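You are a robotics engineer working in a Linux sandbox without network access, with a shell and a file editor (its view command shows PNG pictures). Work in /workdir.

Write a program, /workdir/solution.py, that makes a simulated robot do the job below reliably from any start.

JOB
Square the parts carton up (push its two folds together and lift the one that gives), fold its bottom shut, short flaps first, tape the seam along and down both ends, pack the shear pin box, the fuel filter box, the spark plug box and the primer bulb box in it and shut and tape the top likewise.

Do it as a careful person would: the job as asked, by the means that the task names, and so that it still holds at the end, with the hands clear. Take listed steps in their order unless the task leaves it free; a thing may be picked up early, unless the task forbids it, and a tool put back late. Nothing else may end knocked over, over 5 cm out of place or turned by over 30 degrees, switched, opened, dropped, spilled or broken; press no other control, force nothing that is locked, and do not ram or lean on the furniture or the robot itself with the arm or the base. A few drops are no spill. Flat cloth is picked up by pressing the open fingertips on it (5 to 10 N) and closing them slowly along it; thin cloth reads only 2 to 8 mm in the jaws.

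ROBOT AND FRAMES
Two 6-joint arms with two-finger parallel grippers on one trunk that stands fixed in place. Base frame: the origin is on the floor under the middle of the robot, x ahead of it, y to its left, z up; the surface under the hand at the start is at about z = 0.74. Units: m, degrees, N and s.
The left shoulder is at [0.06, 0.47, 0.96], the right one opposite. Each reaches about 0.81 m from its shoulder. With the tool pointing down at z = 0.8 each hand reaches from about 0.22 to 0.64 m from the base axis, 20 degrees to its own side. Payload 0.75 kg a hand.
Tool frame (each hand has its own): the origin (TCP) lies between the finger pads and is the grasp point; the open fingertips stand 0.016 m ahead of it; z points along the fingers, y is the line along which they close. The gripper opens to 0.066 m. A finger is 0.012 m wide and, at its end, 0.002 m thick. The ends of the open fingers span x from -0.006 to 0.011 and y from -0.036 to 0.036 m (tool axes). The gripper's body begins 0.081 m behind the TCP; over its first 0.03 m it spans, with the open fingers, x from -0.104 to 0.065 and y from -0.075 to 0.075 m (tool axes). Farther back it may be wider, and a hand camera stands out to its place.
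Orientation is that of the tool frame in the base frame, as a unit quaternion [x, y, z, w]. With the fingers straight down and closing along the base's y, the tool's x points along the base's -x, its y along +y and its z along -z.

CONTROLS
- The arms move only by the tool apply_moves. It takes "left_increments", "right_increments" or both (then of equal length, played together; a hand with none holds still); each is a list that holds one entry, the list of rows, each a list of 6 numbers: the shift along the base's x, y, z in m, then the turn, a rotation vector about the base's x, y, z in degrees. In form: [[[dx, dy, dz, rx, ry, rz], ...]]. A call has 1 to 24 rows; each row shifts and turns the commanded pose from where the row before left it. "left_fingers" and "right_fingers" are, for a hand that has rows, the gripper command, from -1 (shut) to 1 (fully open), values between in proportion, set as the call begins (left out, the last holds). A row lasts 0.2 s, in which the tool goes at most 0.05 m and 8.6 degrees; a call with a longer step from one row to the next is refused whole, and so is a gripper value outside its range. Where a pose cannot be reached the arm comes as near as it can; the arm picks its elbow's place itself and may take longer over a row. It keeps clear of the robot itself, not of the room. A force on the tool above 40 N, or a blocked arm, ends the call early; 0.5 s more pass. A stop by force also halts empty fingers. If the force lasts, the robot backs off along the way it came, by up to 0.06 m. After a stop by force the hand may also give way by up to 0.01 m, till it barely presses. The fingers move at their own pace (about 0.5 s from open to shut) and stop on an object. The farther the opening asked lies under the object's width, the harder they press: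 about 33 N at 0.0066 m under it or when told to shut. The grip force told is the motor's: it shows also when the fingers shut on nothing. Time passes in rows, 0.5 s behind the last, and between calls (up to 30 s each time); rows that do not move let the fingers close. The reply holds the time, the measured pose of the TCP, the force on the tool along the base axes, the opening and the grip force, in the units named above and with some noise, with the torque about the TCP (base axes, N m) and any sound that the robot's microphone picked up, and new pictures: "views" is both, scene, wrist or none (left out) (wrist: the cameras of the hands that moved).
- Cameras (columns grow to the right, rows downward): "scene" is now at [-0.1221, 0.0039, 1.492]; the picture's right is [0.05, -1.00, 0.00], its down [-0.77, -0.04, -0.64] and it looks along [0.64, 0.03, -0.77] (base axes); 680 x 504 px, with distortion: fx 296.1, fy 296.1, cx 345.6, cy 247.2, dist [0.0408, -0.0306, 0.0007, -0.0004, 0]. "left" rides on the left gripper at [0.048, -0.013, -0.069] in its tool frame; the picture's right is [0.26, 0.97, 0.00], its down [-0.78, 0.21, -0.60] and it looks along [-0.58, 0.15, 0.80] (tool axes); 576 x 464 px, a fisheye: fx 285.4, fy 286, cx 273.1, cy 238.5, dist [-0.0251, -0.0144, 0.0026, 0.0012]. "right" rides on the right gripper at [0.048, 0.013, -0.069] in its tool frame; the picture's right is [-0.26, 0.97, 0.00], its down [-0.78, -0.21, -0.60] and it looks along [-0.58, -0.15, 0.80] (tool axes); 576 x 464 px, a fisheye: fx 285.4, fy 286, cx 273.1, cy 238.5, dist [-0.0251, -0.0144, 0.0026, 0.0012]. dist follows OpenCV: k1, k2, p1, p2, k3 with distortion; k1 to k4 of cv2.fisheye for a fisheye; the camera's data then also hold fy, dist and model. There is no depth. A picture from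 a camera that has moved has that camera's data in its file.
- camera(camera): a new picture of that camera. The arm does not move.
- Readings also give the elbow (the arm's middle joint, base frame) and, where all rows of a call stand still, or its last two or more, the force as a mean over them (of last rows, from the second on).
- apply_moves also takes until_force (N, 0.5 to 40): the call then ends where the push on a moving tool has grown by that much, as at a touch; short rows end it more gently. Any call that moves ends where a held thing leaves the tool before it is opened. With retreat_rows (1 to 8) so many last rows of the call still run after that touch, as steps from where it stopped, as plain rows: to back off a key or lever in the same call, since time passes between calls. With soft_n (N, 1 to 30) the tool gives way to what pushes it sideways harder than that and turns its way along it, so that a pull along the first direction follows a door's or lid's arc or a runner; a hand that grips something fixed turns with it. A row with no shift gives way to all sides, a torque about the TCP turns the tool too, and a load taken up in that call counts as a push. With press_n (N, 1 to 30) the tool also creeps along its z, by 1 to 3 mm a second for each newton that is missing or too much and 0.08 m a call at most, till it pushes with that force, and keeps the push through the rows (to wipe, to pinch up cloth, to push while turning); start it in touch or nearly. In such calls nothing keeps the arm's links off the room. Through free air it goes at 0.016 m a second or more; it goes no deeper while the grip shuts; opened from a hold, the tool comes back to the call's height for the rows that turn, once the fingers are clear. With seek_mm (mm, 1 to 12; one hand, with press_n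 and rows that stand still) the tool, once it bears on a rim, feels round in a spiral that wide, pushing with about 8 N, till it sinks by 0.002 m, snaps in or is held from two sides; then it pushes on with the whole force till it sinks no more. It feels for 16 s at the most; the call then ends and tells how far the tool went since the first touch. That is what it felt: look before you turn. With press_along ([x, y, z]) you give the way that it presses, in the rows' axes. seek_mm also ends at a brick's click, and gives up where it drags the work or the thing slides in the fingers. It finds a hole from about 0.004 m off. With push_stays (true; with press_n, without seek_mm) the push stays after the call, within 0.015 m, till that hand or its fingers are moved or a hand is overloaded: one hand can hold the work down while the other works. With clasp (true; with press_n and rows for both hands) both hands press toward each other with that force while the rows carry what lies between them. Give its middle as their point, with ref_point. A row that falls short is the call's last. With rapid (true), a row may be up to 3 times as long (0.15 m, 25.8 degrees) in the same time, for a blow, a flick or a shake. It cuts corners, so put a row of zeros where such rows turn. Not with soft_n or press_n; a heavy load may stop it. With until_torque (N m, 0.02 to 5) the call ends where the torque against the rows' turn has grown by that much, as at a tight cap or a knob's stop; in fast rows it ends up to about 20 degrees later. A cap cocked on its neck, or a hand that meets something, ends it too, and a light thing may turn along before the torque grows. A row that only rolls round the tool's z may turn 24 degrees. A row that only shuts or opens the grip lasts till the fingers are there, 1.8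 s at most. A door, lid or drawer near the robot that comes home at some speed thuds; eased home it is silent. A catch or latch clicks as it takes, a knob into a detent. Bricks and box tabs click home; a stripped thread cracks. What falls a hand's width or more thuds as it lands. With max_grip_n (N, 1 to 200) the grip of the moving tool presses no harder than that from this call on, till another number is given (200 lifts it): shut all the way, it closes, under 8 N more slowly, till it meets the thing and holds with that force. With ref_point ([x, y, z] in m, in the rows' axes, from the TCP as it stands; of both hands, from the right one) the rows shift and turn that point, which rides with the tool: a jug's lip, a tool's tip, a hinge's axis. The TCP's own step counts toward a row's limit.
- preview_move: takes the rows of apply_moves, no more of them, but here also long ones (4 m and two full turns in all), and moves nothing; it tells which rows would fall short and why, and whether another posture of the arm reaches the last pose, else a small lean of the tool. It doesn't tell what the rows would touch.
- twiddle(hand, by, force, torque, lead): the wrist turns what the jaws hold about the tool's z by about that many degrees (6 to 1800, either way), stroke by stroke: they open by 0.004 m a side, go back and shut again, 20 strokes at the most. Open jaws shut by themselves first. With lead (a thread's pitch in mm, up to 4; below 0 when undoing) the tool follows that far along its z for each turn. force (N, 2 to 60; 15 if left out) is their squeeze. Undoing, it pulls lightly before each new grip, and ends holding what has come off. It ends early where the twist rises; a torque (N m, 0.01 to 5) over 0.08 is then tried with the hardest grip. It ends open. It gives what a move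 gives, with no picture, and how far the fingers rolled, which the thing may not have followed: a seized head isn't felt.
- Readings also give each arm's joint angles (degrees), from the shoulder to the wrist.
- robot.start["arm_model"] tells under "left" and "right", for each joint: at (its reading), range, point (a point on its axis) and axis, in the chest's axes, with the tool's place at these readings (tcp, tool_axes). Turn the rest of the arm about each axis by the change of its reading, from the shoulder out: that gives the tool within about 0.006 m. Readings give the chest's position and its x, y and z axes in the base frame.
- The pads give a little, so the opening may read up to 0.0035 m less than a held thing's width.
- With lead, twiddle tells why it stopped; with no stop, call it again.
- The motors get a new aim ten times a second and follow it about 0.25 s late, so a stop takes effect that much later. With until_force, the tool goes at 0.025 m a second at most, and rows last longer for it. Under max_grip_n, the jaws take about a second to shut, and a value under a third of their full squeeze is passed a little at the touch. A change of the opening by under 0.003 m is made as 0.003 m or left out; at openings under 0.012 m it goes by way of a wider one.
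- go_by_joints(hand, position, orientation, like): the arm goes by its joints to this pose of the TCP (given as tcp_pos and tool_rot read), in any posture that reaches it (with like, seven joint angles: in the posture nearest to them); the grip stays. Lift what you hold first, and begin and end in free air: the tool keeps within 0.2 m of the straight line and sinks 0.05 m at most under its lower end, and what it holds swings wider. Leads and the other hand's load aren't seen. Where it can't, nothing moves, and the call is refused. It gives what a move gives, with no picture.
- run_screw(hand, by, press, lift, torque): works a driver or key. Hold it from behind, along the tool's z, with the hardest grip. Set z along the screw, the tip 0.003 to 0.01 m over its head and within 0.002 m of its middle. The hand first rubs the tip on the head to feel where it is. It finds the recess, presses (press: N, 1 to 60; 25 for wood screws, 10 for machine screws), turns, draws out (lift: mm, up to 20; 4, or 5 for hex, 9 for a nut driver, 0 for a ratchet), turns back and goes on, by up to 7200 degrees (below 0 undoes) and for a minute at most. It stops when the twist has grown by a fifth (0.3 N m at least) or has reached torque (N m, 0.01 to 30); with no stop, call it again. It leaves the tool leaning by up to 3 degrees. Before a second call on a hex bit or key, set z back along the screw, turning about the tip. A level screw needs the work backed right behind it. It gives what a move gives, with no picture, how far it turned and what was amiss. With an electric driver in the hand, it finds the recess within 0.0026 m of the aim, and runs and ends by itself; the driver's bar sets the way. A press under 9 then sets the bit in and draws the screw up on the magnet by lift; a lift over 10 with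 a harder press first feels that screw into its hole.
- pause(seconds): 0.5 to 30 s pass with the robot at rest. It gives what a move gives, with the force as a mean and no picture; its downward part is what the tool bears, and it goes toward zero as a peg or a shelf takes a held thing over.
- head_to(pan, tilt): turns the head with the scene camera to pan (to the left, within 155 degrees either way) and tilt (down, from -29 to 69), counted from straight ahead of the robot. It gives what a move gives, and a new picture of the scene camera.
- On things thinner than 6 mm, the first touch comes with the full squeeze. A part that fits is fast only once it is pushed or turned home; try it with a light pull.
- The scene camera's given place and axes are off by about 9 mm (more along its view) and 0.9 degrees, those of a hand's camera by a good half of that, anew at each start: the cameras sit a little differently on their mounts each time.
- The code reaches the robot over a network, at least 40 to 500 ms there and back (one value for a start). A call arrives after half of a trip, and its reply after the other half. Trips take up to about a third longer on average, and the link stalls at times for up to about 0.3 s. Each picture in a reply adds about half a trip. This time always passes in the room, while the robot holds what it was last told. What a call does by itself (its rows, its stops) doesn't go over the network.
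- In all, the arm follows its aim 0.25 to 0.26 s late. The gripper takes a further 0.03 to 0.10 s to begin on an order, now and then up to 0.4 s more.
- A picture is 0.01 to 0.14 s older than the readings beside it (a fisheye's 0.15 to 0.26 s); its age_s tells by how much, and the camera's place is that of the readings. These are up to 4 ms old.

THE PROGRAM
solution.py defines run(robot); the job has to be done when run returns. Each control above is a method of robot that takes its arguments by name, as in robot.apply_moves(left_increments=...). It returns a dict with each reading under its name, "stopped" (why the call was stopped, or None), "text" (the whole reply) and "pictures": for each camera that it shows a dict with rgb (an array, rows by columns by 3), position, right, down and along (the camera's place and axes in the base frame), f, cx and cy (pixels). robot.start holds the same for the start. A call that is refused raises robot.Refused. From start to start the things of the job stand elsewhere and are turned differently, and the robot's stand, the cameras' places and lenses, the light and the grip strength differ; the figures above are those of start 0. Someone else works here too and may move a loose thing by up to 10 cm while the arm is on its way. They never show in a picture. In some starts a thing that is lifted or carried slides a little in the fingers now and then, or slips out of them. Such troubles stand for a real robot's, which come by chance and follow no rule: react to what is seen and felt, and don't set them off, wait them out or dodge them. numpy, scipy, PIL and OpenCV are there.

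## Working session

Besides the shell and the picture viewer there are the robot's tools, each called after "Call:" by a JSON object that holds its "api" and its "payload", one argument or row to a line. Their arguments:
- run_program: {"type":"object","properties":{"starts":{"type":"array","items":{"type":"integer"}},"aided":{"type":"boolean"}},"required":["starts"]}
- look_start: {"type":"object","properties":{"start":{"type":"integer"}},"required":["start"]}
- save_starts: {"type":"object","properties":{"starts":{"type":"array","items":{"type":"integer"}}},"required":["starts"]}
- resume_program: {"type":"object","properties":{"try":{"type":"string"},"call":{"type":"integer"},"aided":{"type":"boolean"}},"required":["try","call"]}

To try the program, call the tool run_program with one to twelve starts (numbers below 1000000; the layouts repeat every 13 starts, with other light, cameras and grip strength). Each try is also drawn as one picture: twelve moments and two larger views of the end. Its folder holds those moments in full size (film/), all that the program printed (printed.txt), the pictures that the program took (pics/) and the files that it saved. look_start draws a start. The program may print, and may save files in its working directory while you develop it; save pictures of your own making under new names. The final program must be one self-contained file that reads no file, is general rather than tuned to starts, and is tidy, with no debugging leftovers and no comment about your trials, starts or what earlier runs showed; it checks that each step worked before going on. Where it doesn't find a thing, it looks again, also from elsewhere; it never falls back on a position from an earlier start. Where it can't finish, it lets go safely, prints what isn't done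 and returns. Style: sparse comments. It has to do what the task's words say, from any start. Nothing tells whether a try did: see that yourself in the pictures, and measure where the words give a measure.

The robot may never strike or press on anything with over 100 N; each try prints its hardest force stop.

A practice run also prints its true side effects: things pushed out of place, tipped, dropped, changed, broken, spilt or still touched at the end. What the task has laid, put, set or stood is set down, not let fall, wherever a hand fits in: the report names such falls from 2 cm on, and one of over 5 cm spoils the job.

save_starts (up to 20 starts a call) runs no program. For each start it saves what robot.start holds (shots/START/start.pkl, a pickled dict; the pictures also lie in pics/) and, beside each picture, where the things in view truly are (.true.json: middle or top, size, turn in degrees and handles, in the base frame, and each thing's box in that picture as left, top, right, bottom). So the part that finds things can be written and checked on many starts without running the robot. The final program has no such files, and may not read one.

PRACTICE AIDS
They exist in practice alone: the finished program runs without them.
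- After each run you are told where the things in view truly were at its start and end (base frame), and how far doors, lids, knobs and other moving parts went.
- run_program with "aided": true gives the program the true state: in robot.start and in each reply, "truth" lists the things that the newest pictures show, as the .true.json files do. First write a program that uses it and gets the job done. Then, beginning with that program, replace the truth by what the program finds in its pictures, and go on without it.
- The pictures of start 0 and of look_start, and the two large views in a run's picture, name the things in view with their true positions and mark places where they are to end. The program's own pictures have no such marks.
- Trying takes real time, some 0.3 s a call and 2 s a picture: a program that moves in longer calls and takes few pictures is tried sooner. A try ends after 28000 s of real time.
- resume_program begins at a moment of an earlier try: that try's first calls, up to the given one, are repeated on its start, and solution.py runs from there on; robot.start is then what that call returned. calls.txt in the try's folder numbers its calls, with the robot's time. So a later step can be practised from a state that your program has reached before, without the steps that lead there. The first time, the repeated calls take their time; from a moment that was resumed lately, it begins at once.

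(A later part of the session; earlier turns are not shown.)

```bash
cd /workdir; ls; wc -l dev/core.py dev/see.py dev/work.py dev/plan.py dev/job.py dev/drive.py
```

```text
cfg.sh
dev
dry.py
last.sh
mos.py
pics
rep.sh
runs
sc.sh
scan1.py
scan2.py
scan3.py
shots
solution.py
start0
tmp
   483 dev/core.py
   418 dev/see.py
   587 dev/work.py
   289 dev/plan.py
   291 dev/job.py
   118 dev/drive.py
  2186 total
```

```bash
cd /workdir; cat dev/core.py
```

```text
import cv2
import numpy as np
from scipy.optimize import least_squares
from scipy.spatial.transform import Rotation

# ---------------------------------------------------------------- geometry

X, Y, Z = np.eye(3)
HANDS = ('left', 'right')
SIDE = {'left': 1, 'right': -1}


class Failed(Exception):
    pass


class Stopped(Failed):
    pass


def vec(*v):
    return np.array(v, float)


def norm(v):
    return np.linalg.norm(v, axis=-1)


def unit(v):
    v = np.asarray(v, float)
    return v / norm(v)[..., None]


def skew(v):
    return np.cross(np.eye(3), np.asarray(v)[..., None, :])


def rot(axis, deg):
    return cv2.Rodrigues(axis * np.radians(deg))[0]


def turn(v):
    return rot(v, 1)


def turn_of(R):
    return np.degrees(Rotation.from_matrix(R).as_rotvec())


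def wrap(a, period=360):
    return (a + period / 2) % period - period / 2


def heading(v):
    return np.degrees(np.arctan2(v[1], v[0]))


def cosd(a):
    return np.cos(np.radians(a))


def sind(a):
    return np.sin(np.radians(a))


def frame(z, x):
    z = unit(z)
    x = unit(x - z * (x @ z))
    return np.column_stack([x, np.cross(z, x), z])


DOWN = frame(-Z, -X)


def aim(head, tilt=0, roll=0):
    """Tool tilted from straight down toward a heading, then rolled about its own axis."""
    return rot(Z, head) @ rot(Y, -tilt) @ DOWN @ rot(Z, roll)


# ---------------------------------------------------------------- arm model

UPPER, BEND, FORE, HAND = np.hypot(.3, .06), np.degrees(np.arctan2(.06, .3)), .3, .1997
LEVEL = frame(X, -Z)
LIMITS = np.array([[-175, 175], [-104, 70], [2, 178], [-175, 175], [-105, 126], [-175, 175.]])


def shoulder(hand):
    return vec(.06, .47 * SIDE[hand], .96)


def chain(hand, q):
    """Tool pose, and the axis and a point of every joint."""
    s, top = SIDE[hand], shoulder(hand)
    waist = rot(Z, -s * q[0])
    elbow = top + waist @ rot(Y, q[1] + BEND)[:, 2] * UPPER
    fore = waist @ rot(Y, q[1] + q[2] - 90)
    wrist = elbow + fore[:, 0] * FORE
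    rolled = fore @ rot(X, -s * q[3])
    R = rolled @ rot(Y, q[4]) @ rot(X, -s * q[5]) @ LEVEL
    axes = np.array([-s * Z, waist[:, 1], waist[:, 1], -s * fore[:, 0], rolled[:, 1], -s * R[:, 2]])
    return wrist + R[:, 2] * HAND, R, axes, np.array([top, top, elbow, wrist, wrist, wrist])


def forward(hand, q):
    return chain(hand, q)[:2]


def other_wrist(q):
    return q * (1, 1, 1, 1, -1, 1) + (0, 0, 0, 180, 0, 180)


def inverse(hand, p, R, near=None):
    """Joint angles nearest to `near` (wrist bent down without it), or None beyond the arm's length."""
    s, w = SIDE[hand], p - R[:, 2] * HAND - shoulder(hand)
    d = norm(w)
    if not .05 < d < UPPER + FORE - 1e-4:
        return None
    q1 = -s * heading(w)
    q2 = np.degrees(np.arctan2(np.hypot(w[0], w[1]), w[2])
                    - np.arccos((UPPER ** 2 + d * d - FORE ** 2) / (2 * UPPER * d))) - BEND
    q3 = 180 - np.degrees(np.arccos((UPPER ** 2 + FORE ** 2 - d * d) / (2 * UPPER * FORE))) + BEND
    M = (rot(Z, -s * q1) @ rot(Y, q2 + q3 - 90)).T @ R @ LEVEL.T
    q = vec(q1, q2, q3, -s * np.degrees(np.arctan2(M[1, 0], -M[2, 0])),
            np.degrees(np.arccos(np.clip(M[0, 0], -1, 1))), -s * np.degrees(np.arctan2(M[0, 1], M[0, 2])))
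    if near is None:
        return q
    return min((near + wrap(a - near) for a in (q, other_wrist(q))), key=lambda a: norm(a - near))


def margin(q):
    return -99 if q is None else min((q - LIMITS[:, 0]).min(), (LIMITS[:, 1] - q).min())


def weight_torques(hand, q):
    p, R, axes, at = chain(hand, q)
    top, elbow, wrist = at[1:4]
    masses = [(.8, top + .7 * (elbow - top), 1), (.35, elbow + .4 * (wrist - elbow), 2),
              (.4, elbow + .8 * (wrist - elbow), 3), (.25, wrist + .04 * R[:, 2], 4),
              (.55, wrist + R @ vec(-.01, 0, .1), 5)]
    return sum((axes * np.cross(c - at, -9.81 * m * Z)).sum(1) * (np.arange(6) <= last) for m, c, last in masses)


def trail(hand, q, way):
    """How far the soft joints rest from their command, given the way each last moved."""
    load = weight_torques(hand, q)
    sag = vec(0, .11, -.41, 0, .1, 0) + vec(0, .19, .133, .94, .5, 0) * load
    return sag - way * (vec(.17, .55, .3, .2, .2, .25) + vec(0, .078, 0, 0, 0, 0) * np.abs(load))


STIFFNESS = vec(2.75, 4.6, 4.0, 1.25, 1.4, .4)
FREE = np.zeros(6)


def wrench(force, lever):
    return np.r_[force, np.cross(lever, force)]


class Arm:
    offset = mount = bias = way = push = FREE
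    load = 0, np.zeros(3)

    def __init__(self, hand):
        self.hand = hand
        self.q = self.sent = None

    def command(self, q, way):
        p, R, axes, at = chain(self.hand, q)
        w = self.push + wrench(self.load[0] * Z, R @ self.load[1])
        give = (axes * (np.cross(p - at, w[:3]) + w[3:])).sum(1) / STIFFNESS
        return forward(self.hand, q - self.offset - trail(self.hand, q, way) + self.bias + give)


def reading(reply, hand):
    return (np.array(reply[hand + '_tcp_pos']), Rotation.from_quat(reply[hand + '_tool_rot']).as_matrix(),
            np.delete(reply[hand + '_joint angles'], 2))


def corrected(hand, p, R, q, offset):
    (p0, R0), (p1, R1) = forward(hand, q), forward(hand, q + offset)
    return p + p1 - p0, R1 @ R0.T @ R


class View:
    """A hand camera's picture with its calibrated place."""

    def __init__(self, hand, picture, reply):
        self.hand, self.rgb = hand, picture['rgb']
        self.f, self.c = vec(picture['f'], picture.get('fy', picture['f'])), vec(picture['cx'], picture['cy'])
        self.dist = np.array(picture['dist'], float)
        self.read = reading(reply, hand)
        self.width = reply[hand + '_gripper_width']
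        axes = np.column_stack([picture[k] for k in ('right', 'down', 'along')])
        p, R, _ = self.read
        self.seat = R.T @ (picture['position'] - p), R.T @ Rotation.from_matrix(axes).as_matrix()
        self.place(np.zeros(6), np.zeros(6))

    def place(self, offset, mount):
        p, R = self.tool = corrected(self.hand, *self.read, offset)
        self.p = p + R @ (self.seat[0] + mount[:3])
        self.R = R @ turn(mount[3:]) @ self.seat[1]
        return self

    def bend(self, t):
        return 1 + np.polyval(np.r_[self.dist[::-1], 0], t * t)

    def project(self, points):
        c = (points - self.p) @ self.R
        r = norm(c[..., :2]) + 1e-12
        t = np.minimum(np.arctan2(r, c[..., 2]), 1.5)
        return c[..., :2] * (t * self.bend(t) / r)[..., None] * self.f + self.c

    def bearing(self, pixels):
        m = (pixels - self.c) / self.f
        r = t = norm(m) + 1e-12
        for _ in range(6):
            t = r / self.bend(t)
        return np.concatenate([m * (np.sin(t) / r)[..., None], np.cos(t)[..., None]], -1)

    def on_level(self, pixels, z):
        ray = self.bearing(pixels) @ self.R.T
        return self.p + ray * ((z - self.p[2]) / ray[..., 2])[..., None]


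class Robot:
    """Moves the hands through true poses, making up for joint offsets, sag and friction."""

    def __init__(self, robot):
        self.api, self.reply, self.heard = robot, robot.start, []
        self.arm = {h: Arm(h) for h in HANDS}
        for h in HANDS:
            self.resync(h)

    def call(self, name, **args):
        self.reply = getattr(self.api, name)(**args)
        self.heard += [line for line in self.reply['text'].splitlines() if line.startswith('heard')]
        return self.reply

    def has_heard(self, sound):
        return any(sound in line for line in self.heard)

    def joints(self, hand):
        return reading(self.reply, hand)[2] + self.arm[hand].offset

    def pose(self, hand):
        return corrected(hand, *reading(self.reply, hand), self.arm[hand].offset)

    def goal(self, hand):
        return forward(hand, self.arm[hand].q)

    def width(self, hand):
        return self.reply[hand + '_gripper_width']

    def resync(self, hand):
        arm = self.arm[hand]
        arm.q, arm.way, arm.bias, arm.push = self.joints(hand), FREE, FREE, FREE
        arm.sent = arm.command(arm.q, 0)

    def anchor(self, hand, q):
        """Go by joints, which also makes the controller's aim known exactly."""
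        arm = self.arm[hand]
        arm.q, arm.way, arm.bias, arm.push = q, FREE, FREE, FREE
        p, R = arm.sent = arm.command(q, 0)
        self.call('go_by_joints', hand=hand, position=p.tolist(),
                  orientation=Rotation.from_matrix(R).as_quat().tolist(), like=np.insert(q, 2, 0).tolist())

    def play(self, tracks, fingers=None, hold=2, **extra):
        """Run joint tracks of equal length together."""
        aims = {}
        for h, track in tracks.items():
            arm, aims[h] = self.arm[h], []
            for stop in track:
                q, arm.push = stop[:6], stop[6:] if len(stop) > 6 else FREE
                arm.way = np.clip(arm.way + (q - arm.q) / .15, -1, 1)
                arm.q = q
                aims[h].append(arm.command(q, arm.way))
            aims[h] += aims[h][-1:] * (hold - 1) + [arm.command(arm.q, 0)] * (hold > 0)
        rows = {h: [] for h in tracks}
        for step in zip(*aims.values()):
            moves = {}
            for h, (p, R) in zip(aims, step):
                arm = self.arm[h]
                moves[h] = np.r_[p - arm.sent[0], turn_of(R @ arm.sent[1].T)]
                arm.sent = p, R
            n = 1 + int(max(max(norm(m[:3]) / .049, norm(m[3:]) / 8.5) for m in moves.values()))
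            for h in rows:
                rows[h] += [(moves[h] / n).tolist()] * n
        grips = {h + '_fingers': float(v) for h, v in (fingers or {}).items()}
        for i in range(0, len(rows[h]), 24):
            self.call('apply_moves', **{h + '_increments': [r[i:i + 24]] for h, r in rows.items()}, **grips, **extra)
            if self.reply['stopped']:
                for h in tracks:
                    self.resync(h)
                raise Stopped(self.reply['stopped'])

    def trace(self, paths, step=.02, spin=6):
        """Joint tracks along straight lines through each hand's poses, which may carry a push."""
        q, push = {h: self.arm[h].q for h in paths}, {h: self.arm[h].push for h in paths}
        tracks = {h: [] for h in paths}
        for poses in zip(*paths.values()):
            legs = {}
            for h, (p, R, *rest) in zip(paths, poses):
                p0, R0 = forward(h, q[h])
                legs[h] = p0, R0, p - p0, turn_of(R @ R0.T), (rest[0] if rest else FREE) - push[h]
            n = 1 + int(max(max(norm(d) / step, norm(w) / spin, norm(f[:3]) / 3)
                            for _, _, d, w, f in legs.values()) - 1e-6)
            for h, (p0, R0, d, w, f) in legs.items():
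                for t in np.arange(1, n + 1) / n:
                    q[h], push[h] = inverse(h, p0 + t * d, turn(t * w) @ R0, q[h]), push[h] + f / n
                    if margin(q[h]) < 0:
                        raise Failed(f'the {h} hand does not reach {np.round(p0 + t * d, 3)}')
                    tracks[h].append(np.r_[q[h], push[h]])
        return tracks

    def follow(self, paths, step=.02, spin=6, **extra):
        self.play(self.trace(paths, step, spin), **extra)

    def move(self, hand, p=None, R=None, push=FREE, grip=None, **extra):
        p0, R0 = self.goal(hand)
        pose = p0 if p is None else p, R0 if R is None else R, push
        self.follow({hand: [pose]}, fingers=None if grip is None else {hand: grip}, **extra)

    def shift(self, hand, by, **extra):
        self.move(hand, self.goal(hand)[0] + by, **extra)

    def between(self, start, goal):
        """Tracks that run straight in joint space."""
        n = 1 + int(max((np.abs(q - start[h]) / vec(4, 4, 5, 7, 7, 8)).max() for h, q in goal.items()))
        return {h: np.linspace(start[h], q, n + 1)[1:] for h, q in goal.items()}

    def settle(self, *hands, within=.001):
        """Trim the command till hands that hang free are where they should be."""
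        for _ in range(3):
            off = [h for h in hands if norm(self.pose(h)[0] - self.goal(h)[0]) > within]
            if not off:
                return
            for h in off:
                arm = self.arm[h]
                miss = inverse(h, *self.goal(h), arm.q) - inverse(h, *self.pose(h), arm.q)
                arm.way = np.clip(miss / .1, -1, 1)
                arm.bias = np.clip(arm.bias + .6 * miss, -3, 3)
            self.play({h: [self.arm[h].q] for h in off}, hold=3)

    def look(self, *hands):
        reply = self.call('pause', seconds=.5)
        return [View(h, self.api.camera(camera=h)['pictures'][h], reply).place(self.arm[h].offset, self.arm[h].mount)
                for h in hands]


# ---------------------------------------------------------------- calibration

SURVEY = [(.27, .45, 1.08, -10, -10, 0), (.26, .40, 1.08, 80, 55, 130), (.35, .16, 1.04, 80, 60, 100),
          (.40, .35, 1.12, 40, 55, -150), (.38, .15, 1.06, -30, -20, 20), (.30, .20, 1.12, 40, -10, 30),
          (.25, .29, 1.12, -10, 65, -150), (.32, .17, 1.03, -30, 60, 140), (.40, .17, 1.05, -20, -20, -110),
          (.40, .32, 1.06, 35, -20, 0)]


def survey_joints(hand, x, y, z, head, tilt, roll):
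    s = SIDE[hand]
    return inverse(hand, vec(x, s * y, z), aim(-s * head, tilt, -s * roll))


def survey(bot):
    views = []
    for k, stop in enumerate(SURVEY):
        targets = {h: survey_joints(h, *stop) for h in HANDS}
        if k == 0:
            for h in HANDS:
                p, R = bot.goal(h)
                bot.move(h, vec(p[0], p[1], 1.08), grip=1, step=.04, hold=0)
                bot.anchor(h, targets[h])
        else:
            bot.play(bot.between({h: bot.arm[h].q for h in HANDS}, targets))
        views += bot.look(*HANDS)
    return views


def clear_pixels(views):
    """Where pictures taken with open fingers show the room, not the fingers or the lens rim."""
    bright = np.array([cv2.GaussianBlur(v.rgb.max(2), (0, 0), 1) for v in views])
    level = np.median(bright, 0)
    return level > .5 * np.percentile(level, 80)


def feature_tracks(views, features, tolerance):
    parent = {}

    def root(a):
        while parent.setdefault(a, a) != a:
            parent[a] = a = parent[parent[a]]
        return a

    for i, (rays, marks) in enumerate(features):
        for j, (rays2, marks2) in enumerate(features[:i]):
            alike = marks @ marks2.T
            best = alike.argmax(1)
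            gap = 1 - np.partition(alike, -2, 1)[:, -2:]
            a = np.flatnonzero((alike.argmax(0)[best] == np.arange(len(best))) & (gap[:, 1] < .58 * gap[:, 0]))
            n = np.cross(unit(views[j].p - views[i].p), rays[a] @ views[i].R.T)
            a = a[np.abs((n * (rays2[best[a]] @ views[j].R.T)).sum(1)) < tolerance * np.maximum(norm(n), .2)]
            if tolerance > .02 and len(a) > 10:
                flat = [r[:, :2] / r[:, 2:] for r in (rays[a], rays2[best[a]])]
                keep = cv2.findEssentialMat(*flat, np.eye(3), cv2.RANSAC, .999, .005)[1]
                a = a[keep[:, 0] > 0] if keep is not None else a[:0]
            if len(a) > 8:
                for k in a:
                    first = root((i, k))
                    parent[first] = root((j, best[k]))
    groups = {}
    for a in list(parent):
        groups.setdefault(root(a), []).append(a)
    groups = [g for g in groups.values() if len(g) > 2 and len({i for i, _ in g}) == len(g)]
    seen = [(i, n, features[i][0][k]) for n, g in enumerate(groups) for i, k in g]
    if len(groups) < 60:
        raise Failed('the cameras show too little to calibrate the arms')
    return [np.array(column) for column in zip(*seen)]


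def adjust(views, state, cam, point, rays):
    """Bundle adjustment of joint offsets, camera mounts and a small slack of every view."""
    n, m = len(views), point.max() + 1
    sigma = np.r_[([3] * 6 + [.005] * 3 + [.5] * 3) * 2, ([.0005] * 3 + [.07] * 3) * n]

    def total(index, size, values):
        out = np.zeros((size,) + values.shape[1:])
        np.add.at(out, index, values)
        return out

    points = None
    for k in range(16):
        chain_rule = np.zeros((n, 6, len(state)))
        for i, v in enumerate(views):
            a, own = 12 * HANDS.index(v.hand), slice(24 + 6 * i, 30 + 6 * i)
            v.place(state[a:a + 6], state[a + 6:a + 12] + state[own])
            _, R, axes, at = chain(v.hand, v.read[2] + state[a:a + 6])
            chain_rule[i, :, a:a + 6] = np.radians(np.c_[np.cross(axes, v.p - at), axes].T)
            chain_rule[i, :, a + 6:a + 12] = chain_rule[i, :, own] = np.kron(np.diag([1, np.radians(1)]), R)
        eyes = np.array([v.p for v in views])[cam]
        r = np.einsum('nij,nj->ni', np.array([v.R for v in views])[cam], rays)
        if points is None:
            across = np.eye(3) - r[:, :, None] * r[:, None]
            points = np.linalg.solve(total(point, m, across) + 1e-9 * np.eye(3),
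                                     total(point, m, across @ eyes[..., None]))[..., 0]
        far = norm(points[point] - eyes)
        u = (points[point] - eyes) / far[:, None]
        miss = (u - r)[..., None]
        w = ((far > .1) / (1 + (norm(u - r) / max(.002, .04 * .65 ** k)) ** 2) / .002 ** 2)[:, None, None]
        by_point = (np.eye(3) - u[:, :, None] * u[:, None]) / far[:, None, None]
        by_cam = np.concatenate([-by_point, skew(r)], 2)
        wp, wc = w * by_point.transpose(0, 2, 1), w * by_cam.transpose(0, 2, 1)
        spread = np.linalg.inv(total(point, m, wp @ by_point) + 30 * np.eye(3))
        pull = total(point, m, wp @ miss)[..., 0]
        link = np.zeros((n, 6, m, 3))
        link[cam, :, point] = wc @ by_point
        eased = np.einsum('nimj,mjk->nimk', link, spread).reshape(6 * n, -1)
        link, J = link.reshape(6 * n, -1), chain_rule.reshape(6 * n, -1)
        H = -eased @ link.T
        for i, block in enumerate(total(cam, n, wc @ by_cam)):
            H[6 * i:6 * i + 6, 6 * i:6 * i + 6] += block
        g = total(cam, n, wc @ miss).ravel() - eased @ pull.ravel()
        step = -np.linalg.solve(J.T @ H @ J + np.diag(sigma ** -2), J.T @ g + state / sigma ** 2)
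        points = points - np.einsum('mij,mj->mi', spread, pull + (link.T @ J @ step).reshape(m, 3))
        state = state + step
    good = norm(u - r) < .004
    return state, points[np.bincount(point, good) > 2], good.mean()


def calibrate(views):
    """Joint offsets and camera mounts of both arms, and the points seen in the room."""
    sift = cv2.SIFT_create(1500, contrastThreshold=.02, enable_precise_upscale=True)
    clear = {h: clear_pixels([v for v in views if v.hand == h]) for h in HANDS}
    features = []
    for v in views:
        mask = cv2.erode(clear[v.hand].astype(np.uint8), np.ones((9, 9)))
        spots, marks = sift.detectAndCompute(cv2.cvtColor(v.rgb, cv2.COLOR_RGB2GRAY), mask)
        small = np.array([s.size < 12 for s in spots])
        features.append((v.bearing(np.array([s.pt for s in spots])[small]),
                         np.sqrt(marks / marks.sum(1, keepdims=True))[small]))
    state = np.zeros(24 + 6 * len(views))
    for tolerance in (.2, .007):
        state, points, share = adjust(views, state, *feature_tracks(views, features, tolerance))
    if share < .6:
        raise Failed('the pictures do not agree on the calibration of the arms')
    return state[:24].reshape(2, 2, 6), points
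```

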